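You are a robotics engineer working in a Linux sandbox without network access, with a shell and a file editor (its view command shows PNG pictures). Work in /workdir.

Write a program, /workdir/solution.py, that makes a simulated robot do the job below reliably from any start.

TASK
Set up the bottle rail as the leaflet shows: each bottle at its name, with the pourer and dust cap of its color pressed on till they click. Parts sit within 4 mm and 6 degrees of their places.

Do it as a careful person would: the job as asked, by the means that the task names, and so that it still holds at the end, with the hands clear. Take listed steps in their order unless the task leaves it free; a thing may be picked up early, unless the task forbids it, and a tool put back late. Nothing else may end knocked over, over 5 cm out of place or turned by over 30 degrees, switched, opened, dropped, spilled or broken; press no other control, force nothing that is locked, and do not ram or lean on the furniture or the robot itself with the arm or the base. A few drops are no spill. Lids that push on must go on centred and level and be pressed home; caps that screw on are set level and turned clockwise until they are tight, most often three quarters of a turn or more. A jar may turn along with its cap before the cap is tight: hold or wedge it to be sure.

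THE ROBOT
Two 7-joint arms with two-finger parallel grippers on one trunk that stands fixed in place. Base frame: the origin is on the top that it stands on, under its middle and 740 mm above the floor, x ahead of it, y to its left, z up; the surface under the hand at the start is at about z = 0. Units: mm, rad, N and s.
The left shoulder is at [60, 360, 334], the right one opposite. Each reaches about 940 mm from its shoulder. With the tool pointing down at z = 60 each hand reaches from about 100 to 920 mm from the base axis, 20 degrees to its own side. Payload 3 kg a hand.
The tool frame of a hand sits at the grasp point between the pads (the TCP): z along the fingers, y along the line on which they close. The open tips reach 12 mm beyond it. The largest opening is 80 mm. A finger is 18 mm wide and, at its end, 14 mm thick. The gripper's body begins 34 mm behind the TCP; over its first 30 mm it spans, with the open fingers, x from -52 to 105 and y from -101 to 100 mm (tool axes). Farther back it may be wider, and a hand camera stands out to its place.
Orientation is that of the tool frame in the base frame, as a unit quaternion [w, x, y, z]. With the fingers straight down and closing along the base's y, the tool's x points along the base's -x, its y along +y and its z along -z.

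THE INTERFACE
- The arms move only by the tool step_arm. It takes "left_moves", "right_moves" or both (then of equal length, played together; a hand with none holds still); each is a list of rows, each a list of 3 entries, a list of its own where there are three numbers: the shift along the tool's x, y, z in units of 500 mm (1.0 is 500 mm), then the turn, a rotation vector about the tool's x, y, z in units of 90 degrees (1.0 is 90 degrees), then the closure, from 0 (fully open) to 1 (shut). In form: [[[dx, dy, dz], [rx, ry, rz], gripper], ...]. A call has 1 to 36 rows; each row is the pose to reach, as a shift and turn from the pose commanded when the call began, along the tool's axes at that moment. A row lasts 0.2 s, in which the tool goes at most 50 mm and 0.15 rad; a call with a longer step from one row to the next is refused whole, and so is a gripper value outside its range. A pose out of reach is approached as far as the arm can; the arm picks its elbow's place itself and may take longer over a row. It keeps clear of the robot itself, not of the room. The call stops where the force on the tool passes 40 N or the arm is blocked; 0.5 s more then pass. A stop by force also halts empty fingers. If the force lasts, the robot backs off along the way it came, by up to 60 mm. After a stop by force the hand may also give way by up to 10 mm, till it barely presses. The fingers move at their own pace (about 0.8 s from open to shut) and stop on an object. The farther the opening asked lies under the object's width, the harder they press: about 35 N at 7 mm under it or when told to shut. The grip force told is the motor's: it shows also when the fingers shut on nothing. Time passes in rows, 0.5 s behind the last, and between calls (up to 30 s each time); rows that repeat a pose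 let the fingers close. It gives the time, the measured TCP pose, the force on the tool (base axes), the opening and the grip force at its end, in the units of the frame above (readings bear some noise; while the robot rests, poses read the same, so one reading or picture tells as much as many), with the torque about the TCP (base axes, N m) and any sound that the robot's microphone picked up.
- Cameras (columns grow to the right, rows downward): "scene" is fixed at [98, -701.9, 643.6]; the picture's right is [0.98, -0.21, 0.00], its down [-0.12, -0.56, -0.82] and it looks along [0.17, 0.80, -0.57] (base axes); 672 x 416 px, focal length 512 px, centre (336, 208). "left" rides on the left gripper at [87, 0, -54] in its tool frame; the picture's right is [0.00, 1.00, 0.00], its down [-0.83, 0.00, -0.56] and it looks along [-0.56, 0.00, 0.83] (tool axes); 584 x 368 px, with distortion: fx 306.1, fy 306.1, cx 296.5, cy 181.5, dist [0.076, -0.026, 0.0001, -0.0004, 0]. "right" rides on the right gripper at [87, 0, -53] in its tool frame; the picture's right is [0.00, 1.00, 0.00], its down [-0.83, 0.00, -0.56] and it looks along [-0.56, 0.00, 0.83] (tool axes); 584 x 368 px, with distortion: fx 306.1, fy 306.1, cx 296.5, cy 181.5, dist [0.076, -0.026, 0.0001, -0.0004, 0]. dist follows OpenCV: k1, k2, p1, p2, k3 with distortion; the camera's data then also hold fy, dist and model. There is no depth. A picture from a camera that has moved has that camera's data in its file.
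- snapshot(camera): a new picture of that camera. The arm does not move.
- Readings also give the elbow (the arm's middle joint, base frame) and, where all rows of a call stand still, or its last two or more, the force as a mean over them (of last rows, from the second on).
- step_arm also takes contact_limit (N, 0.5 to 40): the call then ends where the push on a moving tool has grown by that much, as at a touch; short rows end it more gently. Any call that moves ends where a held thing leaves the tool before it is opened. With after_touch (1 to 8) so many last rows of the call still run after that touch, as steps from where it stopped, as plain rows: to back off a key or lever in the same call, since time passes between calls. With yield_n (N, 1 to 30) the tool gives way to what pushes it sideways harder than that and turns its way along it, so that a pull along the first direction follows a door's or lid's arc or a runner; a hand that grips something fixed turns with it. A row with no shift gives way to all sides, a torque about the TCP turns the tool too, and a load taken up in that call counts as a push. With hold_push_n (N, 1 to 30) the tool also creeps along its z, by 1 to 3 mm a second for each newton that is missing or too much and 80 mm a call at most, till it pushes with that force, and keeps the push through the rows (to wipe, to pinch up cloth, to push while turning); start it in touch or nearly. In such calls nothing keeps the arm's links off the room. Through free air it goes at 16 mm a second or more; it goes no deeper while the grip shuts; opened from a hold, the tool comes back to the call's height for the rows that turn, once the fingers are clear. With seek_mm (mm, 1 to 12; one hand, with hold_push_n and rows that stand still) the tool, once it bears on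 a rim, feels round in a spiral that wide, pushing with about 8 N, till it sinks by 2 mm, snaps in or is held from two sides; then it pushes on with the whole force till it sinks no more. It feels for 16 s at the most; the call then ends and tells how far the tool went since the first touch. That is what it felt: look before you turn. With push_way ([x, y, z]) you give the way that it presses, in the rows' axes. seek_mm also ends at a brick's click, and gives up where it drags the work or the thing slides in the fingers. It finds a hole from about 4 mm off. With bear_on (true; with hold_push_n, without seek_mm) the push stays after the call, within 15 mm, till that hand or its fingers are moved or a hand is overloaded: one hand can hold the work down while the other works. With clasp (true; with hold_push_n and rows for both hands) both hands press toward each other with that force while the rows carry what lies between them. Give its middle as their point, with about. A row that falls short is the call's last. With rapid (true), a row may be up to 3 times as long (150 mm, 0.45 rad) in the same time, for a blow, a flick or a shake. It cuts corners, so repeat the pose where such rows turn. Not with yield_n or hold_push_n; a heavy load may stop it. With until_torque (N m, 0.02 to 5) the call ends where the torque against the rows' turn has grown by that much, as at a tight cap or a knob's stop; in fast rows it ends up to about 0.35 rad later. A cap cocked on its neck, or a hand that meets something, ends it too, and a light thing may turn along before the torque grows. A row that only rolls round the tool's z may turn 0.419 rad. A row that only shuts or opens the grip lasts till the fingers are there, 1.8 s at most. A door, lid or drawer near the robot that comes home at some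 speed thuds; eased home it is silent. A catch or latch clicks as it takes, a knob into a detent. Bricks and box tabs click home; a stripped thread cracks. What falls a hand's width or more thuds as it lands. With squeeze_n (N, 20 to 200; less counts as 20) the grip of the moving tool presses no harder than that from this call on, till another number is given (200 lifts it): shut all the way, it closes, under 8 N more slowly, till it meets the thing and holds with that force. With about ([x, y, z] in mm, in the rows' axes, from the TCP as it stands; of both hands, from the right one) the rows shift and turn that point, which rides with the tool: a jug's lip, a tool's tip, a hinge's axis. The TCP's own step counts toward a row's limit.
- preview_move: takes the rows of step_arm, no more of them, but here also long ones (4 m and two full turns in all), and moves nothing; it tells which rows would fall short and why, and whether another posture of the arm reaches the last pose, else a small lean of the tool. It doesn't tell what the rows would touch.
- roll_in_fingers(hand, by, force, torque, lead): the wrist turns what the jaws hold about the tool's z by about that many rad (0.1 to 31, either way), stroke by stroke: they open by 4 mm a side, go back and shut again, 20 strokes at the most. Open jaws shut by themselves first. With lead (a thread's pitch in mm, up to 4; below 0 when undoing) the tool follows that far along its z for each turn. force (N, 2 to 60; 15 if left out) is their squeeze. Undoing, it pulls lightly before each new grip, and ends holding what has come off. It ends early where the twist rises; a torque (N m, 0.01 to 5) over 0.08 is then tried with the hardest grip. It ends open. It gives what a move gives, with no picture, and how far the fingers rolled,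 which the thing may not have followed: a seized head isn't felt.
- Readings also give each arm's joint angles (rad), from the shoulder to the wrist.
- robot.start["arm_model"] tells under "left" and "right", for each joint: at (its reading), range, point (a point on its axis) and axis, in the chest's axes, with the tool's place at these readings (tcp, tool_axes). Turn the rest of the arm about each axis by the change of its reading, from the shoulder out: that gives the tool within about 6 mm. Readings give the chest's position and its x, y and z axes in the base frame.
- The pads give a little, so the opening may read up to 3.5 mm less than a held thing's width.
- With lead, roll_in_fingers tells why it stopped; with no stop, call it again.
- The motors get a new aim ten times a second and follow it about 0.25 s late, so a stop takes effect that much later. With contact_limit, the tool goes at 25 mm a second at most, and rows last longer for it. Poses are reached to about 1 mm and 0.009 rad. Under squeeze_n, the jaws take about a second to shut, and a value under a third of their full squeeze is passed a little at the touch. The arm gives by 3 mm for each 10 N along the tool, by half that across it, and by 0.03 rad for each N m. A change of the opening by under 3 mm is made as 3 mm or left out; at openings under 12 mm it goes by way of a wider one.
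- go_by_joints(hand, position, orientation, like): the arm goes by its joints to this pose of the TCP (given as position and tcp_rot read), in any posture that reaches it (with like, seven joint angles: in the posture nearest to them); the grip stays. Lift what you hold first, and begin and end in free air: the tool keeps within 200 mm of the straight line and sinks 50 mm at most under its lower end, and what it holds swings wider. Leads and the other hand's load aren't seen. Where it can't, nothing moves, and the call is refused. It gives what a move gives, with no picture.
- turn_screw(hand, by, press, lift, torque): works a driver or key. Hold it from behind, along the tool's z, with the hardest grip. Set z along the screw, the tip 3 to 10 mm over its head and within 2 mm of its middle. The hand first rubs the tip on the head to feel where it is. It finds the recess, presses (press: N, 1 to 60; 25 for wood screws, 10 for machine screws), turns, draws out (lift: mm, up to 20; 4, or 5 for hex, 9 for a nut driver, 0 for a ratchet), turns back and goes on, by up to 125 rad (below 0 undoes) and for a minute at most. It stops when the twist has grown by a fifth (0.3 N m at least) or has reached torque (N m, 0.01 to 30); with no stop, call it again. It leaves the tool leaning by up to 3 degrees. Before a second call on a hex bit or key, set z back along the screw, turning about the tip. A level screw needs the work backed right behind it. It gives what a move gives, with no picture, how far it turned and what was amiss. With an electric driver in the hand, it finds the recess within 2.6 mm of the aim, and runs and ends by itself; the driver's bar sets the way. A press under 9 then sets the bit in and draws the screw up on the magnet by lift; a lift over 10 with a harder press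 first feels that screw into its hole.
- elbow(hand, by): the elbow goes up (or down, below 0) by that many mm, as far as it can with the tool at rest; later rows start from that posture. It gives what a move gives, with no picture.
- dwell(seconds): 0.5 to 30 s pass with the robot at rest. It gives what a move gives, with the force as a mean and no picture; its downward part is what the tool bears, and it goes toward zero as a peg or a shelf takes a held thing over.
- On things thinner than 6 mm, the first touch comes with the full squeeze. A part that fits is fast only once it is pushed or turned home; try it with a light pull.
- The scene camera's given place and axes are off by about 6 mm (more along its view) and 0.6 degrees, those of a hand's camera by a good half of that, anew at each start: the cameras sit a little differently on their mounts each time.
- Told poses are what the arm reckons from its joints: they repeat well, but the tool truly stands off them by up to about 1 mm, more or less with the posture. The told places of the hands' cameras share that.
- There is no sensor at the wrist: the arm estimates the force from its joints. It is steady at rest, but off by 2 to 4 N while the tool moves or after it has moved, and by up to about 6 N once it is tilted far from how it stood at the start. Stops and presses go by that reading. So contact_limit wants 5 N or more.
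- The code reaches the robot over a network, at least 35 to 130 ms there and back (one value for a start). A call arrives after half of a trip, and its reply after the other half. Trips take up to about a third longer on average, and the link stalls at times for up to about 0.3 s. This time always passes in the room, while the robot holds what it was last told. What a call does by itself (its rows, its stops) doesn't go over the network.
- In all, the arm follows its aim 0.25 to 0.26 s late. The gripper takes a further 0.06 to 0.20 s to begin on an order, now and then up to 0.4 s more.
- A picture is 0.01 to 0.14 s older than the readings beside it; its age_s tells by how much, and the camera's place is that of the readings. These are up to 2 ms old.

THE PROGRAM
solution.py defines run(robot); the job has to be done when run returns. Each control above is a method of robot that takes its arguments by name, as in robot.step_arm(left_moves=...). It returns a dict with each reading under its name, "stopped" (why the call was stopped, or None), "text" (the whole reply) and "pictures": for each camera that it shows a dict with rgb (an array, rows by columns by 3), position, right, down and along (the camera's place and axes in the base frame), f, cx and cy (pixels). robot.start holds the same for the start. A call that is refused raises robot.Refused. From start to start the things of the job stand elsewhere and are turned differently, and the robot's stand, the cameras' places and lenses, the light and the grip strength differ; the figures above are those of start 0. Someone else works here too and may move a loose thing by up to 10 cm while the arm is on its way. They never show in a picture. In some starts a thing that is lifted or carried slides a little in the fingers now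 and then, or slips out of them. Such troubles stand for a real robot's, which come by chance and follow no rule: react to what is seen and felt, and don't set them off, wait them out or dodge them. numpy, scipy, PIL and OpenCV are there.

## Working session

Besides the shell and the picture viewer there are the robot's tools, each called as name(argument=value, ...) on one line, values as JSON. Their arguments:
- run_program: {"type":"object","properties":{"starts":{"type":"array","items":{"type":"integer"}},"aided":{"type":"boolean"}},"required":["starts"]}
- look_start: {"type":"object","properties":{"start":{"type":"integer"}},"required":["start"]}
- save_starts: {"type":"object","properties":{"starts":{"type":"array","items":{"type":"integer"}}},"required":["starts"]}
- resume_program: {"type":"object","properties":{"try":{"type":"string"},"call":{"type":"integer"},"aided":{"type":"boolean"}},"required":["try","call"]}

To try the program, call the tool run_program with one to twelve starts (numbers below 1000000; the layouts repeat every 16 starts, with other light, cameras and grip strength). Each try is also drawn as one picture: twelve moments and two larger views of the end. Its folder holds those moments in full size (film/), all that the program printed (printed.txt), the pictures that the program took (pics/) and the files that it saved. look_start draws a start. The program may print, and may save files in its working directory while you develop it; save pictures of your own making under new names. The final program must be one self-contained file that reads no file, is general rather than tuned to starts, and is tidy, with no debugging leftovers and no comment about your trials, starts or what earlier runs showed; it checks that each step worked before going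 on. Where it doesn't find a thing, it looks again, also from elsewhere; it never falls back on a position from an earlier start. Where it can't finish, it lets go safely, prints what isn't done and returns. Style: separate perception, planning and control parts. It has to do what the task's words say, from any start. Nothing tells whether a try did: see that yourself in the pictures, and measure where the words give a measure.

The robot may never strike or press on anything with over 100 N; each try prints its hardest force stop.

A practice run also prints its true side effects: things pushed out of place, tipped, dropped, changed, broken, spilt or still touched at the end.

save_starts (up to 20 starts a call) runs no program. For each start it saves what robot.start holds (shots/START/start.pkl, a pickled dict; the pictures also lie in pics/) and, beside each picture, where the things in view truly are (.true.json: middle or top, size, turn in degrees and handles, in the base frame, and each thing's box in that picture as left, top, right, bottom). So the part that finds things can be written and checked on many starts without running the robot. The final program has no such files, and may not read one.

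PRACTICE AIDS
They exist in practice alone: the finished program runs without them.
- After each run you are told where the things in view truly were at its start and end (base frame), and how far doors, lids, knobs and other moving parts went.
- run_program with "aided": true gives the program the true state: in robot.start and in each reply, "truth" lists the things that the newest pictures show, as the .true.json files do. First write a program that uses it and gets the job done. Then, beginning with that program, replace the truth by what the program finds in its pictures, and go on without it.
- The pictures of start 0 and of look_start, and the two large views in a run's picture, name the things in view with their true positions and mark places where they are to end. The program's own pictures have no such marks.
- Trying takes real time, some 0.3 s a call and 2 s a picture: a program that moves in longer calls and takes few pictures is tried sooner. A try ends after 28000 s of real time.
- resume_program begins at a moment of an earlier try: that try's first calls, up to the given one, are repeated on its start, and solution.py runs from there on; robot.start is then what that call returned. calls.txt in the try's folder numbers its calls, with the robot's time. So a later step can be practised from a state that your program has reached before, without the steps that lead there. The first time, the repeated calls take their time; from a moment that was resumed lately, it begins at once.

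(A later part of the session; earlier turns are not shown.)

```bash
cd /workdir && wc -l src/* && cat build.sh && cat src/job.py
```

```text
  190 src/ctl.py
  484 src/job.py
  131 src/kin.py
   45 src/obst.py
  302 src/p1_common.py
  381 src/plan.py
  186 src/see1.py
   22 src/see2.py
  233 src/see3.py
  126 src/see4.py
 2100 total
#!/bin/bash
# usage: build.sh [dev]
cd /workdir
python3 - "$1" <<'P'
import sys
def head(t): return '# '+'='*86+'\n# '+t+'\n# '+'='*86+'\n\n'
r=lambda f:open('src/'+f+'.py').read().strip('\n')
def sec(t,*fs):
    b='\n\n\n'.join(map(r,fs)); return head(t)+('\n' if b.startswith(('class','def','@')) else '')+b
s='\n\n\n'.join([r('p1_common'),sec('Perception','see1','see2','see3','see4'),sec('Planning','kin','obst','plan'),sec('Control','ctl','job')])+'\n'
if sys.argv[1]=='dev': s+=open('tmp/dev.py').read()
open('solution.py','w').write(s); compile(s,'s','exec')
P
# Views that together cover the table: the hand, the camera's place and the place that it looks at.
SURVEY = (
    ("right", (285, -300, 470), (300, -300, 0)),
    ("right", (295, 0, 470), (310, 0, 0)),
    ("right", (385, -150, 495), (540, -110, 0)),
    ("left", (290, 230, 560), (310, 230, 0)),
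    ("left", (390, 315, 540), (540, 290, 0)),
    ("left", (290, 480, 560), (310, 480, 0)),
)
WIDER_SURVEY = (
    ("right", (430, -380, 480), (560, -420, 0)),
    ("right", (330, -150, 450), (140, -130, 0)),
    ("left", (330, 130, 450), (140, 130, 0)),
    ("left", (450, 480, 520), (540, 540, 0)),
)
# The camera's places for looking at the rail: along it, to its side and up.
RAIL_VIEWS = ((0, 190, 330), (0, 110, 380), (-120, 200, 300), (120, 200, 300))
FIXTURE_SUPPORT = {"rail": 0.35, "leaflet": 0.3, "block": 0.34}
PARTS = [(kind, colour) for kind in SHAPES for colour in COLOURS]
MOST_TRIES = 8
TOUCH = 8.0
PRESSES = (18.0, 28.0)
NEAR = 38.0
# The gaps between a held part and its seat at which the camera looks at both.
HIGH_GAP, LOW_GAP = 45.0, 10.0
# Offsets by which a part that does not go in is tried anew: along the camera's view, and across.
NUDGES = {
    "bottle": ((0, 0), (0, 3), (0, -3), (3, 1.5), (-3, -1.5), (3, -1.5), (-3, 1.5)),
    "pourer": ((0, 0), (2.2, 0), (-2.2, 0), (0, 0), (0, 2), (0, -2)),
    "cap": ((0, 0), (0, 0), (2.2, 0), (-2.2, 0), (0, 2), (0, -2)),
}


class Job:
    """The job, step by step. One arm works at a time, while the other waits at its home."""

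    def __init__(self, robot):
        self.link = Link(robot)
        self.arms = {hand: Arm(self.link, hand) for hand in ("right", "left")}
        self.stand = stand_surface([arm.kinematics.shoulder for arm in self.arms.values()])
        self.scene = Scene()
        self.seated, self.lost = set(), set()
        self.tries, self.moved_aside = Counter(), Counter()
        self.failed_grasps = defaultdict(list)

    # ---- Sharing the room

    def other(self, arm):
        return next(other for other in self.arms.values() if other is not arm)

    def planner(self, arm, other_at_home=True):
        other = self.other(arm)
        surface = other.kinematics.surface(other.HOME if other_at_home else other.joints)
        return Planner(arm.kinematics, arm.joints, self.scene, np.vstack([self.stand, surface]), arm.held, arm.barred)

    def get_clear(self, arm):
        """Backs the hand off till it has room for a joint move."""
        for _ in range(6):
            step = self.planner(arm).way_clear(arm.aim)
            if not step or not arm.step([step]):
                break

    def go_home(self, arm):
        if not arm.at_home:
            waypoints = self.planner(arm, other_at_home=False).joint_way(arm.HOME)
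            if not waypoints:
                self.get_clear(arm)
                waypoints = self.planner(arm, other_at_home=False).joint_way(arm.HOME)
            if not waypoints:
                raise Mishap(f"the {arm.hand} arm has no free way home")
            arm.travel(waypoints)

    def travel(self, arm, visit):
        """Brings the arm to the outer end of the visit's way in."""
        self.go_home(self.other(arm))
        arm.travel(visit.waypoints)

    # ---- Looking

    def view(self, eye, target, arms=None, azimuths=AZIMUTHS[::3]):
        """Pictures of the target from that place: one, or none if no arm gets its camera there."""
        eye, target = np.array(eye, float), np.array(target, float)
        for arm in arms or sorted(self.arms.values(), key=lambda arm: -eye[1] * arm.kinematics.shoulder[1]):
            visit = self.planner(arm).plan_pose([viewing_pose(eye, target, azimuth, arm.mount) for azimuth in azimuths])
            if visit:
                self.travel(arm, visit)
                arm.set_opening(arm.FULL_OPENING)
                return [arm.look()]
        return []

    def survey(self, views):
        return [picture for hand, eye, target in views
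                for picture in self.view(eye, target, [self.arms[hand]], (0.0, np.pi))]

    def rail_views(self, height):
        """Pictures of the rail at that height, one place after another, from the near side first."""
        for (along, aside, rise), side in product(RAIL_VIEWS, (1, -1)):
            rail = self.scene.rail
            side *= np.sign(rail.rotation[:2, 1] @ [-1, -1])
            yield from self.view(rail.to_base([along, side * aside, rise]), rail.to_base(height * UP))

    def find_fixtures(self, pictures):
        fits = {name: find_fixture(pictures, name) for name in FIXTURE_SUPPORT}
        poses = {name: fit.pose for name, fit in fits.items() if fit.support > FIXTURE_SUPPORT[name]}
        self.scene = replace(self.scene, **poses)
        return len(poses) == len(fits)

    def note(self, found):
        self.scene = replace(self.scene, parts={**self.scene.parts, **found})
        self.lost -= set(found)

    def loose(self):
        return [(kind, colour) for kind, colour in PARTS if f"{colour} {kind}" not in self.seated]

    def read_rail(self, pictures):
        """Looks at the rail from its sides, till it is measured from near and its names are read."""
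        for picture in self.rail_views(30):
            fit = measure_rail([picture], self.scene.rail)
            if fit.support > FIXTURE_SUPPORT["rail"]:
                pictures = pictures + [picture]
                self.scene = replace(self.scene, rail=fit.pose, plates=read_plates(pictures, fit.pose))
                if self.scene.plates:
                    return
        raise Mishap("the names on the rail could not be read")

    def get_to_know_the_table(self):
        for arm in self.arms.values():
            arm.move(arm.aim.shifted([-30.0, 0.0, max(420 - arm.aim.position[2], 0.0)]))
        pictures = self.survey(SURVEY)
        if not self.find_fixtures(pictures):
            pictures += self.survey(WIDER_SURVEY)
            self.find_fixtures(pictures)
        if self.scene.rail is None or self.scene.leaflet is None:
            raise Mishap("the rail or the leaflet was not found")
        self.lost = {f"{colour} {kind}" for kind, colour in PARTS}
        self.note(find_parts(pictures, self.scene, PARTS))
        if self.lost:
            self.note(find_parts(pictures + self.survey(WIDER_SURVEY), self.scene, PARTS))
        self.read_rail(pictures)

    def search(self, kind, colour):
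        """Looks for a loose part: round its last known place, then all over the table."""
        name = f"{colour} {kind}"
        last = self.scene.parts.get(name)
        views = [(eye, target) for _, eye, target in SURVEY + WIDER_SURVEY]
        if last:
            spot = last.middle * [1, 1, 0]
            views.sort(key=lambda view: np.linalg.norm(view[1] - spot))
            views[:0] = [(spot + offset, spot) for offset in ((40, 0, 440), (0, -130, 420), (0, 130, 420))]
        for eye, target in views:
            found = find_parts(self.view(eye, target), self.scene, [(kind, colour)])
            if found and found[name].score > (SEEN + SEEN_WELL) / 2:
                self.note(found)
                return
        self.tries[name] += MOST_TRIES // 2
        raise Mishap(f"the {name} is nowhere to be seen")

    def inspect(self, kind):
        """Looks the rail over. Parts of that kind that are not at their places count as lost again."""
        doubted = [part for part in self.scene.parts.values() if part.kind == kind and part.name in self.seated]
        for picture in self.rail_views(170) if doubted else ():
            doubted = [part for part in doubted if measure_seated([picture], part).score < SEEN]
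            if not doubted:
                return True
        for part in doubted:
            print(f"The {part.name} is not seen at its place.")
            self.seated.remove(part.name)
            self.lost.add(part.name)
        return not doubted

    # ---- Taking

    def choose(self, parts):
        """The arm, part and visit to go on with, and whether the part is only to be moved aside."""
        best, limit = None, np.inf
        parts = sorted(parts, key=lambda part: self.tries[part.name])
        planners = {arm: self.planner(arm) for arm in sorted(self.arms.values(), key=lambda arm: arm.at_home)}
        for aside, arm, part in product((False, True), planners, parts):
            cost = 0.5 * arm.at_home + 0.3 * self.tries[part.name] + aside * (3.0 + 2 * self.moved_aside[part.name])
            if limit > max(cost + 0.5, 1.3) and not (aside and part.standing and part.kind == "pourer"):
                plan = planners[arm].plan_grab if aside else planners[arm].plan_take
                failed = [grasp for grasp, place in self.failed_grasps[arm, part.name]
                          if np.linalg.norm(place - part.middle) < 15]
                visit = plan(part, limit - cost, failed)
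                if visit:
                    best, limit = (arm, part, visit, aside), cost + visit.cost
        return best

    def sight(self, arm, part):
        """Looks at a part from over it, and notes where it and its neighbours are."""
        found = find_parts([arm.look()], self.scene, self.loose(), within=170)
        self.note({name: seen for name, seen in found.items() if seen.score > SEEN_WELL or name == part.name})
        if part.name not in found:
            self.lost.add(part.name)
            raise Mishap(f"the {part.name} is not where it was")
        return found[part.name]

    def refit(self, arm, visit, planned, seen):
        """The visit fitted to where the part is now seen."""
        distance, angle = visit.grasp.pose(planned).gap(visit.grasp.pose(seen))
        fitted = self.planner(arm).later(arm.joints, self.scene.without(seen)).taking(seen, visit.grasp)
        if distance > 15 or angle > 0.3 or angle_between(planned.axis, seen.axis) > 0.3 or not np.isfinite(fitted.cost):
            raise Mishap(f"the {seen.name} lies otherwise than planned")
        return replace(fitted, way_out=fitted.way_out[:len(visit.way_out)])

    def take(self, arm, part, visit):
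        """Takes the part and lifts it. Returns it as it lay."""
        self.travel(arm, visit)
        arm.set_opening(visit.opening)
        arm.move(visit.way_in[0])
        seen = self.sight(arm, part)
        visit = self.refit(arm, visit, part, seen)
        try:
            arm.move(backed_off(visit.goal, NEAR))
            picture = arm.look()
            part = fit_resting([picture], seen, reaches_for(picture, seen, 5))
            if part.score < SEEN or np.linalg.norm(part.middle - seen.middle) > 5:
                self.lost.add(part.name)
                raise Mishap(f"the {part.name} has moved")
            visit = self.refit(arm, visit, seen, part)
            arm.set_opening(visit.opening)
            arm.move(backed_off(visit.goal, NEAR - 8))
            if arm.feel_to(visit.goal, TOUCH) > 3:
                raise Mishap(f"the fingers met something before the {part.name}")
            arm.take_hold(part)
        except Mishap:
            arm.set_opening(visit.opening)
            arm.move(visit.way_in[0])
            raise
        self.scene = self.scene.without(part)
        try:
            arm.move(visit.way_out[0], visit.way_out[-1])
        except Halt:
            if arm.tool.position[2] < visit.way_out[0].position[2] - 5:
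                raise
        return part

    def put_down(self, arm, visit):
        self.travel(arm, visit)
        arm.move(visit.way_in[0], visit.goal.shifted(30 * UP))
        arm.feel_to(visit.goal, TOUCH)
        self.scene = self.scene.with_part(arm.carried)
        arm.let_go(visit.opening)
        arm.move(visit.way_out[-1])

    def move_aside(self, arm, as_it_lay):
        """Puts the held part down where it can be taken in the way that its seat asks for."""
        carrier = self.planner(arm)
        moved = plan_move_aside(as_it_lay, carrier, [self.planner(taker) for taker in self.arms.values()])
        self.moved_aside[as_it_lay.name] += 1
        if not moved:
            raise Mishap(f"there is no better place for the {as_it_lay.name}")
        self.put_down(arm, carrier.plan_put_down(moved))

    # ---- Seating

    def seating_pose(self, arm):
        return seated_pose(arm.held, self.scene.seat(arm.held), arm.aim.rotation)

    def check_held(self, arm):
        """Takes over from a new picture how the held part lies in the fingers. Returns the picture."""
        picture = arm.look()
        seen = measure_held(picture, arm.held)
        if seen.score > SEEN:
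            arm.held = seen
        elif self.tries[seen.name] < MOST_TRIES / 2:
            raise Mishap(f"the {seen.name} is not seen well in the fingers")
        return picture

    def check_seat(self, arm, pictures, known):
        """Takes over from the pictures where the thing stands that is to receive the held part."""
        held = arm.held
        if held.kind == "bottle":
            fit = measure_rail([picture.behind(known.parts.values()) for picture in pictures], known.rail)
            if fit.support > SEEN_WELL and fit.points > 15:
                self.scene = replace(known, rail=fit.pose)
        else:
            below = measure_seated(pictures, known.parts[f"{held.colour} {BELOW[held.kind]}"])
            if below.score > (SEEN + SEEN_WELL) / 2:
                self.scene = known.with_part(below)

    def bring_over_seat(self, arm):
        """Carries the held part high over its seat. Returns the visit that puts it on."""
        for _ in range(4):
            visit = self.planner(arm).plan_place()
            if not visit:
                self.get_clear(arm)
                continue
            try:
                self.travel(arm, visit)
            except Halt:
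                self.check_held(arm)
                continue
            self.check_held(arm)
            if visit.goal.gap(self.seating_pose(arm))[1] < 0.15:
                return visit
        raise Mishap(f"the {arm.held.name} cannot be put on as it is held")

    def line_up(self, arm, visit, gaps):
        """Lowers the held part upright to just over its seat, with a look at each gap.

        Returns the tool's pose for seating it, or None if it has turned too far in the fingers.
        """
        known, pictures, goal = self.scene, [], self.seating_pose(arm)
        for gap in (*gaps, LOW_GAP, LOW_GAP):
            above = goal.shifted((arm.held.shape.seat[1] + gap) * UP)
            arm.move(above.shifted(max(arm.aim.position[2] - above.position[2], 0.0) * UP), above)
            pictures.append(self.check_held(arm).behind([arm.carried]))
            self.check_seat(arm, pictures, known)
            before, goal = goal, self.seating_pose(arm)
            if visit.goal.gap(goal)[1] > 0.2:
                return None
            distance, angle = before.gap(goal)
            if gap == LOW_GAP and distance < 4 and angle < 0.06:
                break
        return goal

    def enter(self, arm, goal):
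        """Lowers the held part gently into or over its seat. Returns whether it went."""
        held, depth = arm.held, arm.held.shape.seat[1]
        arm.move(goal.shifted((depth + LOW_GAP) * UP))
        if held.kind == "cap":
            arm.feel_to(goal.shifted((depth - 8) * UP), TOUCH)
            seen = measure_held(arm.look(), held)
            if seen.score > SEEN and held.pose.gap(seen.pose)[0] > 4:
                arm.held = seen
                return False
        return arm.feel_to(goal.shifted((-6 if held.kind == "bottle" else 2) * UP), TOUCH) < depth / 2

    def press(self, arm, goal, clicks):
        """Presses the held part down till there are more clicks than these. Returns whether it clicked."""
        for force in PRESSES:
            if self.link.clicks == clicks:
                arm.feel_to(goal.shifted(-10 * UP), force, stride=1.5)
        arm.ease_off()
        return self.link.clicks > clicks

    def take_anew(self, arm, visit):
        """Lets the part settle in its seat and takes it as it then sits. Returns the tool's pose."""
        held, part = arm.held, self.as_seated(arm.held)
        arm.let_go(visit.opening)
        part = measure_seated([arm.look()], part)
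        goal = seated_pose(held, part.pose.position, arm.aim.rotation)
        if part.score < SEEN:
            raise Mishap(f"the {part.name} has not stayed in its seat")
        arm.move(goal)
        arm.take_hold(part)
        return goal

    def push_home(self, arm, visit, goal):
        """Puts the held part on its seat, with a click unless it is a bottle. Returns whether it is home."""
        clicks = self.link.clicks
        if not self.enter(arm, goal):
            return False
        if arm.held.kind == "bottle" or self.press(arm, goal, clicks):
            return True
        self.check_held(arm)
        astray = arm.carried.pose.position - self.scene.seat(arm.held)
        return np.linalg.norm(astray[:2]) < 7 and self.press(arm, self.take_anew(arm, visit), clicks)

    def as_seated(self, part):
        return part.at(Pose(self.scene.seat(part), np.eye(3)))

    def seat(self, arm):
        """Puts the held part on its seat, lets go and draws back."""
        goal = None
        for ahead, aside in NUDGES[arm.held.kind]:
            gaps = (LOW_GAP,) if goal else (HIGH_GAP, LOW_GAP)
            if not goal:
                visit = self.bring_over_seat(arm)
            goal = self.line_up(arm, visit, gaps)
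            if goal:
                across = goal.rotation[:, 1]
                if self.push_home(arm, visit, goal.shifted(aside * across + ahead * np.cross(UP, across))):
                    break
            rise = arm.held.shape.seat[1] + LOW_GAP if goal else APPROACH
            arm.move(arm.aim.shifted(max(self.scene.seat(arm.held)[2] + rise - arm.carried.pose.position[2], 0) * UP))
        else:
            raise Mishap(f"the {arm.held.name} does not go home")
        part = self.as_seated(arm.held)
        self.scene = self.scene.with_part(part)
        self.seated.add(part.name)
        print(f"The {part.name} is in place.")
        arm.let_go(visit.opening)
        arm.move(arm.aim.shifted(30 * UP))
        seen = measure_seated([arm.look()], part)
        if seen.score > SEEN_WELL:
            self.scene = self.scene.with_part(seen)
        arm.move(goal.shifted(visit.way_out[-1].position - visit.goal.position))

    # ---- The steps of the leaflet

    def recover(self, arm, as_it_lay):
        """After a mishap: gets the hand clear and empty, and notes where to seek a dropped part."""
        for _ in range(3):
            try:
                self.get_clear(arm)
                visit = arm.held and self.planner(arm).plan_release(as_it_lay)
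                if visit:
                    self.put_down(arm, visit)
            except Mishap as mishap:
                print(f"Trying again: {mishap}.")
            if not arm.held:
                break
        else:
            raise Stuck(f"the {arm.held.name} cannot be put down")
        if as_it_lay.name not in self.scene.parts:
            last, seated = arm.dropped.middle, self.as_seated(as_it_lay)
            on_seat = np.linalg.norm((last - seated.middle)[:2]) < 5 and last[2] < seated.middle[2] + 30
            below = as_it_lay.at(as_it_lay.pose.shifted((last - as_it_lay.middle) * [1, 1, 0]))
            self.scene = self.scene.with_part(seated if on_seat else below)
            self.lost.add(as_it_lay.name)

    def handle(self, arm, part, visit, aside):
        """Takes a part to its seat, or aside."""
        self.tries[part.name] += 1
        try:
            part = self.take(arm, part, visit)
            if aside:
                self.move_aside(arm, part)
            else:
                self.seat(arm)
        except Mishap as mishap:
            print(f"Trying again: {mishap}.")
            self.failed_grasps[arm, part.name].append((visit.grasp, part.middle))
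            self.recover(arm, part)

    def pending(self, kind):
        """The colours whose part of that kind can go on next."""
        return [colour for colour in COLOURS
                if f"{colour} {kind}" not in self.seated and self.tries[f"{colour} {kind}"] < MOST_TRIES
                and (kind == "bottle" or f"{colour} {BELOW[kind]}" in self.seated)]

    def set_next(self, kind):
        names = [f"{colour} {kind}" for colour in self.pending(kind)]
        for colour, name in zip(self.pending(kind), names):
            if name in self.lost:
                self.tries[name] += 1
                self.search(kind, colour)
        choice = self.choose([self.scene.parts[name] for name in names])
        if choice:
            self.handle(*choice)
        else:
            self.tries.update(names * 2)
            self.lost.update(names)
            self.rest()
            raise Mishap(f"no arm can get at the remaining {kind}s")

    def set_all(self, kind):
        for _ in range(MOST_TRIES * (len(COLOURS) + 1)):
            try:
                if self.pending(kind):
                    self.set_next(kind)
                elif self.inspect(kind):
                    return
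            except Mishap as mishap:
                print(f"Trying again: {mishap}.")

    def rest(self):
        for arm in sorted(self.arms.values(), key=lambda arm: arm.at_home):
            self.go_home(arm)

    def give_up(self):
        """Lowers whatever is still held till it rests, and lets go."""
        for arm in self.arms.values():
            with suppress(Mishap):
                for _ in range(3):
                    if arm.held and arm.feel_to(arm.aim.shifted(-170 * UP), TOUCH) > 5:
                        arm.let_go(arm.opening + 15)
                        self.get_clear(arm)


def run(robot):
    job = Job(robot)
    try:
        job.get_to_know_the_table()
        for kind in SHAPES:
            job.set_all(kind)
        job.rest()
    except (Mishap, Stuck) as reason:
        print(f"Stopped: {reason}.")
        job.give_up()
    undone = [f"{colour} {kind}" for kind, colour in job.loose()]
    print(f"Not done: {', '.join(undone)}." if undone else "The bottle rail is set up.")
```

```bash
cd /workdir && cat src/p1_common.py src/ctl.py
```

```text
"""Sets up the bottle rail: the bottles into their wells, then the pourers, then the dust caps.

The file has four parts:
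  shapes      the known sizes of the things, and the record of where they are
  perception  finds and measures the things in the pictures of the hand cameras
  planning    kinematics, clearances, and the choice of grasps and paths
  control     moves the arms, checks each step and runs the job

Units are mm, rad, N and s; places are in the base frame unless said otherwise.
"""
import copy
from collections import Counter, defaultdict
from contextlib import suppress
from dataclasses import dataclass, field, replace
from functools import cached_property
from itertools import product, takewhile

import cv2
import numpy as np
from scipy.ndimage import map_coordinates
from scipy.sparse.csgraph import dijkstra
from scipy.spatial import cKDTree
from scipy.spatial.transform import Rotation

# ======================================================================================
# Shapes
# ======================================================================================

COLOURS = ("blue", "yellow", "red", "green")
UP = np.array([0.0, 0.0, 1.0])

RAIL_SIZE = (304.0, 84.0, 50.0)
WELL_OFFSETS = (-111.0, -37.0, 37.0, 111.0)
WELL_RADIUS = 27.5
BLOCK_SIZE = (204.0, 48.0, 28.0)
LEAFLET_SIZE = (420.0, 193.0, 265.0)
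LABEL = (50.5, 93.3)
CAP_WIDTH, CAP_BORE = 14.35, 10.8
RIM_HEIGHT, RIM_RADII = 154.8, (10.8, 13.3)

# Opposite corners of the boxes that enclose the hand's body, and a finger from its face on.
HAND_BOXES = (
    ((-21, -103, -100), (21, 103, -34)), ((-32, -45, -108), (32, 45, -72)),
    ((-53, -18, -76), (-21, 18, -36)), ((21, -6, -98), (80, 6, -58)), ((72, -17, -75), (111, 17, -34)),
)
FINGER_BOXES = (
    ((-9, 0, -6), (9, 14, 10)), ((-6, 0, 10), (6, 14, 12)),
    ((-10, 7, -18), (10, 21, -6)), ((-11, 12, -34), (11, 27, -18)),
)
# Straight edges of a finger pad, from the middle of its face: start, end, points to measure.
PAD_EDGES = (
    ((8.7, 0.8, 9.56), (8.7, 7.8, 9.56), 10),
    ((8.42, 9.35, 8.0), (8.42, 9.4, -5.0), 20),
    ((8.0, 8.22, -5.44), (-8.0, 8.22, -5.44), 16),
    ((-8.7, 0.6, -5.44), (-8.7, 7.4, -5.44), 10),
    ((-8.7, -0.1, -5.2), (-8.7, -0.17, -1.0), 8),
)


def unit(vector):
    return vector / np.linalg.norm(vector, axis=-1, keepdims=True)


def turn_y(angle):
    c, s = np.cos(angle), np.sin(angle)
    zero, one = np.zeros_like(c), np.ones_like(c)
    return np.stack([c, zero, s, zero, one, zero, -s, zero, c], -1).reshape(np.shape(c) + (3, 3))


def turn_z(angle):
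    c, s = np.cos(angle), np.sin(angle)
    zero, one = np.zeros_like(c), np.ones_like(c)
    return np.stack([c, -s, zero, s, c, zero, zero, zero, one], -1).reshape(np.shape(c) + (3, 3))


def turn_by(rotation_vector):
    return Rotation.from_rotvec(rotation_vector).as_matrix()


def turn_between(a, b):
    """The least rotation that takes the direction a to the direction b."""
    normal = np.cross(a, b) + [0.0, 1e-12, 0.0]
    sine = np.linalg.norm(normal, axis=-1, keepdims=True)
    return turn_by(normal / sine * np.arctan2(sine, (a * b).sum(axis=-1, keepdims=True)))


def angle_between(a, b):
    return float(np.arccos(np.clip(a @ b, -1.0, 1.0)))


def direction(azimuth, elevation=0.0):
    flat = np.cos(elevation)
    return np.array([flat * np.cos(azimuth), flat * np.sin(azimuth), np.sin(elevation)])


def lattice(*steps):
    return np.stack(np.meshgrid(*steps, indexing="ij"), -1).reshape(-1, len(steps))


def circle(centre, radius, count):
    angles = np.arange(count) * 2 * np.pi / count
    return centre + radius * np.c_[np.cos(angles), np.sin(angles), np.zeros(count)]


def box_corners(box):
    return lattice(*np.transpose(box))


def box_surface(size, spacing):
    """Points on the top and the sides of a box that stands on the origin."""
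    points = lattice(*(np.linspace(-1, 1, int(length / spacing) + 2) for length in size))
    outer = (np.abs(points[:, :2]).max(axis=1) == 1) | (points[:, 2] == 1)
    return (points[outer] + UP) * size / 2


def finger_boxes(opening):
    """Boxes that enclose the two fingers, in the tool's axes."""
    boxes = np.array(FINGER_BOXES, float) + [0, opening / 2, 0]
    return np.concatenate([boxes, np.sort(boxes * [1, -1, 1], axis=1)])


@dataclass(frozen=True)
class Pose:
    position: np.ndarray
    rotation: np.ndarray

    def shifted(self, shift):
        return Pose(self.position + shift, self.rotation)

    def to_base(self, points):
        return np.asarray(points, float) @ self.rotation.T + self.position

    def to_local(self, points):
        return (np.asarray(points, float) - self.position) @ self.rotation

    def carry(self, local):
        """The pose in the base frame of what has that pose in this one's axes."""
        return Pose(self.to_base(local.position), self.rotation @ local.rotation)

    def relative(self, other):
        """The other pose in this one's axes."""
        return Pose(self.to_local(other.position), self.rotation.T @ other.rotation)

    def towards(self, other, share):
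        """The pose that share of the straight way to the other one."""
        turn = Rotation.from_matrix(self.rotation.T @ other.rotation).as_rotvec()
        return Pose(self.position + share * (other.position - self.position),
                    self.rotation @ turn_by(share * turn))

    def gap(self, other):
        """Distance and angle to the other pose."""
        return (float(np.linalg.norm(other.position - self.position)),
                float(Rotation.from_matrix(self.rotation.T @ other.rotation).magnitude()))


ORIGIN = Pose(np.zeros(3), np.eye(3))


def tool_rotation(azimuth, lean=0.0):
    """The tool pointing down, then leant to point along the azimuth.

    The camera rides on the side opposite the azimuth: low for a lean above 0, high below 0.
    """
    return turn_z(azimuth) @ turn_y(np.pi - np.asarray(lean, float))


@dataclass(frozen=True)
class Shape:
    """A turned part, along its axis from the end that is lowest in the finished rail.

    bands   convex pieces: what shows them, and their profile as (height, radius) pairs
    middle  the height of the middle of its coloured piece
    rests   the ways it stands or lies: the axis' elevation, and how high the middle then is
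    patch   the least and the most area that its colour covers in a view
    seat    the height in the part below it at which it sits, and how deep it goes on or in
    """
    bands: tuple
    middle: float
    rests: tuple
    patch: tuple
    seat: tuple

    @property
    def length(self):
        return self.bands[-1][1][-1][0]

    @cached_property
    def rings(self):
        """For each band, points on the rings of its profile."""
        return [np.concatenate([circle(height * UP, radius, 40) for height, radius in profile])
                for _, profile in self.bands]

    def radius_at(self, height):
        return np.max([np.interp(height, *np.transpose(profile), left=0, right=0)
                       for _, profile in self.bands], axis=0)


STANDING = np.pi / 2
SHAPES = {
    "bottle": Shape(
        bands=((None, ((0, 26), (108, 26), (127, 14))), (None, ((127, 14), (155, 14)))),
        middle=72.0, rests=((STANDING, 72.0),), patch=(150, 5000), seat=(8.0, 42.0)),
    "pourer": Shape(
        bands=(("dark", ((0, 6.5), (3.6, 7.3), (21, 7.6))),
               *(("dark", ((rib - 1.6, 7.3), (rib - 0.3, 9.4), (rib + 0.3, 9.4), (rib + 1.6, 7.3)))
                 for rib in (5.2, 10.3, 15.4)),
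               ("colour", ((21, 14.8), (33.5, 14.8), (36.5, 6))),
               (None, ((36.5, 4.4), (69.5, 3.1)))),
        middle=28.0, rests=((STANDING, 35.0), (0.37, 16.5), (-0.03, 14.8), (-0.33, 16.3)),
        patch=(200, 1300), seat=(134.0, 21.0)),
    "cap": Shape(
        bands=(("colour", ((0, 9.2), (3.2, 9.2))),
               ("colour", ((3.2, 8.1), (27, 6.9), (30, 5.8), (31.5, 3.6)))),
        middle=15.5, rests=((STANDING, 15.5), (-0.07, 8.0)), patch=(120, 900), seat=(42.0, 27.5)),
}
BELOW = {"pourer": "bottle", "cap": "pourer"}


@dataclass(frozen=True)
class Part:
    """A bottle, pourer or cap. Its pose has z along its axis; score tells how well it was seen."""
    kind: str
    colour: str
    pose: Pose
    score: float = 0.0

    @property
    def name(self):
        return f"{self.colour} {self.kind}"

    @property
    def shape(self):
        return SHAPES[self.kind]

    @property
    def axis(self):
        return self.pose.rotation[:, 2]

    @property
    def middle(self):
        return self.point(self.shape.middle)

    @property
    def azimuth(self):
        return float(np.arctan2(self.axis[1], self.axis[0]))

    @property
    def standing(self):
        return self.axis[2] > 0.9

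    def point(self, height):
        return self.pose.position + height * self.axis

    def at(self, pose):
        return replace(self, pose=pose)

    def surface(self):
        heights = np.linspace(0, self.shape.length, 24)
        rings = [circle(height * UP, radius, int(6 + radius / 2))
                 for height, radius in zip(heights, self.shape.radius_at(heights))]
        return self.pose.to_base(np.concatenate(rings))


def resting(kind, colour, middle, azimuth, elevation):
    rotation = turn_z(azimuth) @ turn_y(STANDING - elevation)
    return Part(kind, colour, Pose(middle - SHAPES[kind].middle * rotation[:, 2], rotation))


@dataclass
class Scene:
    """Where the things are, as far as they have been seen."""
    rail: Pose = None
    plates: list = None
    block: Pose = None
    leaflet: Pose = None
    parts: dict = field(default_factory=dict)

    def with_part(self, part):
        return replace(self, parts={**self.parts, part.name: part})

    def without(self, part):
        return replace(self, parts={name: other for name, other in self.parts.items() if name != part.name})

    def seat(self, part):
        """Where the part's lower end belongs."""
        height = part.shape.seat[0]
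        if part.kind == "bottle":
            return self.rail.to_base([WELL_OFFSETS[self.plates.index(part.colour)], 0.0, height])
        return self.parts[f"{part.colour} {BELOW[part.kind]}"].point(height)

    def surface(self):
        """Points all over the things."""
        points = [part.surface() for part in self.parts.values()]
        if self.rail:
            points.append(self.rail.to_base(box_surface(RAIL_SIZE, 10)))
        if self.block:
            points.append(self.block.to_base(box_surface(BLOCK_SIZE, 7)))
        if self.leaflet:
            sheets = lattice(np.linspace(-0.5, 0.5, 31), np.linspace(-0.5, 0.5, 45), [0.0])
            sheets[:, 2] = 1 - 2 * np.abs(sheets[:, 1])
            points.append(self.leaflet.to_base(sheets * LEAFLET_SIZE))
        return points
class Mishap(Exception):
    """A step did not go as it should."""


class Halt(Mishap):
    """An arm did not get to the end of a move."""


class Refusal(Halt):
    """The robot did not accept a call."""


class Stuck(Exception):
    """The job cannot go on."""


class Link:
    """The calls to the robot, its latest readings, and the count of clicks that it has heard."""

    def __init__(self, robot):
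        self.robot, self.readings, self.clicks = robot, dict(robot.start), 0

    def call(self, control, **arguments):
        try:
            reply = getattr(self.robot, control)(**arguments)
        except self.robot.Refused as refusal:
            raise Refusal(f"a move was refused: {refusal}") from refusal
        self.readings.update(reply)
        self.clicks += "snap" in str(reply.get("heard"))
        return reply


def told_camera(shot):
    axes = np.transpose([shot["right"], shot["down"], shot["along"]])
    return Pose(np.array(shot["position"], float), Rotation.from_matrix(axes).as_matrix())


class Arm:
    """One arm with its gripper and its camera.

    Its aim is the pose that it was last told; barred are the postures that the robot would not take.
    """

    FULL_OPENING = 80.0
    CAP_OPENING = 11.5
    # The waiting posture: out to the side, with the shoulder's bulge turned out of the other arm's way.
    HOME = np.array([-1.5, -0.2, 0.95, 2.05, 0.15, 1.2, 0.0])

    def __init__(self, link, hand):
        self.link, self.hand = link, hand
        self.kinematics = Kinematics(link.readings["arm_model"][hand], np.array(link.readings["chest position"]))
        self.aim, self.asked_opening = self.tool, self.FULL_OPENING
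        self.held, self.dropped, self.barred = None, None, []
        shot = link.readings["pictures"][hand]
        self.mount, self.calibrated = self.tool.relative(told_camera(shot)), False
        self.calibrate(shot)

    def reading(self, name):
        return np.array(self.link.readings[f"{self.hand}_{name}"], float)

    @property
    def tool(self):
        return Pose(self.reading("position"), Rotation.from_quat(np.roll(self.reading("tcp_rot"), -1)).as_matrix())

    @property
    def joints(self):
        return self.reading("joint angles")

    @property
    def opening(self):
        return float(self.reading("gripper_width"))

    @property
    def at_home(self):
        return np.abs(self.joints - self.HOME).max() < 0.3

    @property
    def carried(self):
        """The held part in the base frame."""
        return self.held.at(self.tool.carry(self.held.pose))

    # ---- Camera

    def calibrate(self, shot):
        mount, support = calibrate_mount(Picture(shot, self.mount, ORIGIN, self.opening))
        if support > 0.65:
            self.mount, self.calibrated = mount, True

    def look(self):
        self.link.call("dwell", seconds=0.5)
        self.check_grip()
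        return self.snapshot()

    def snapshot(self):
        shot = self.link.call("snapshot", camera=self.hand)["pictures"][self.hand]
        if not self.calibrated and self.held is None:
            self.calibrate(shot)
        return Picture(shot, self.tool.carry(self.mount), self.tool, self.opening)

    # ---- Moves

    def send(self, control, end, **arguments):
        """Makes a move that is to end at that pose. Returns whether nothing stopped it."""
        reply = self.link.call(control, **arguments)
        fell_short = "out of reach" in reply["text"]
        self.aim = self.tool if reply["stopped"] or fell_short else end
        self.check_grip()
        if fell_short and end.gap(self.tool)[0] > 3:
            self.barred.append(self.joints)
            raise Halt(f"the {self.hand} arm cannot go on that way")
        return not reply["stopped"]

    def step(self, poses, **options):
        rows = [[(local.position / 500).tolist(),
                 (Rotation.from_matrix(local.rotation).as_rotvec() / (np.pi / 2)).tolist(),
                 1 - self.asked_opening / self.FULL_OPENING] for local in map(self.aim.relative, poses)]
        return self.send("step_arm", poses[-1], **{f"{self.hand}_moves": rows}, **options)

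    def check_arrival(self, done):
        """After a move through free air the tool has to be at its aim."""
        distance, angle = self.aim.gap(self.tool)
        if distance > 2 or angle > 0.02:
            self.aim = self.tool
        if not done or distance > 10:
            raise Halt(f"the {self.hand} arm stopped short")

    def move(self, *corners):
        """Goes along straight lines through free air."""
        corners = [self.aim, *corners]
        poses = [pose for a, b in zip(corners, corners[1:]) for pose in straight_line(a, b, 30)]
        for first in range(0, len(poses), 30):
            self.check_arrival(self.step(poses[first:first + 30]))

    def feel_to(self, pose, limit, stride=5.0):
        """Goes slowly straight to the pose till the push grows by limit. Returns the way left."""
        self.step(straight_line(self.aim, pose, stride)[:36], contact_limit=limit)
        return pose.gap(self.tool)[0]

    def ease_off(self):
        self.step([self.tool])

    def travel(self, waypoints, splits=2):
        """Goes by its joints through the postures; a leg that is refused, in halves."""
        for joints in waypoints:
            pose = self.kinematics.pose(joints)
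            quaternion = np.roll(Rotation.from_matrix(pose.rotation).as_quat(), 1)
            try:
                self.check_arrival(self.send("go_by_joints", pose, hand=self.hand, position=pose.position.tolist(),
                                             orientation=quaternion.tolist(), like=joints.tolist()))
            except Refusal:
                if not splits:
                    self.barred.append(joints)
                    raise
                self.travel([(self.joints + joints) / 2, joints], splits - 1)

    # ---- Gripper

    def set_opening(self, opening):
        if abs(opening - self.asked_opening) > 0.5:
            self.asked_opening = opening
            self.step([self.aim])

    def grips(self):
        return self.opening > 3 and self.reading("grasp_force") > 0.7

    def check_grip(self):
        """A soft cap can stay in the fingers while they hardly feel it, so the camera has a say."""
        held = self.held
        if held is None or self.grips() or (held.kind == "cap" and between_pads(self.snapshot(), held.colour)):
            return
        self.held, self.dropped = None, self.carried
        raise Mishap(f"the {held.name} slipped out of the fingers")

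    def take_hold(self, part):
        """Shuts the fingers on the part; on a cap, which is soft, only till they feel it."""
        held = part.at(self.tool.relative(part.pose))
        if part.kind == "cap":
            opening = width_in_fingers(held)
            while opening > self.CAP_OPENING and self.reading("grasp_force") < 1.5:
                opening = opening - 4 if opening > self.CAP_OPENING + 7 else self.CAP_OPENING
                self.set_opening(opening)
        else:
            self.set_opening(0.0)
        if not self.grips():
            raise Mishap(f"the fingers missed the {part.name}")
        self.held = held.at(held.pose.shifted([0.0, -held.middle[1], 0.0]))

    def let_go(self, opening):
        self.held, self.dropped = None, self.carried
        self.set_opening(max(opening, self.opening + 5))
```

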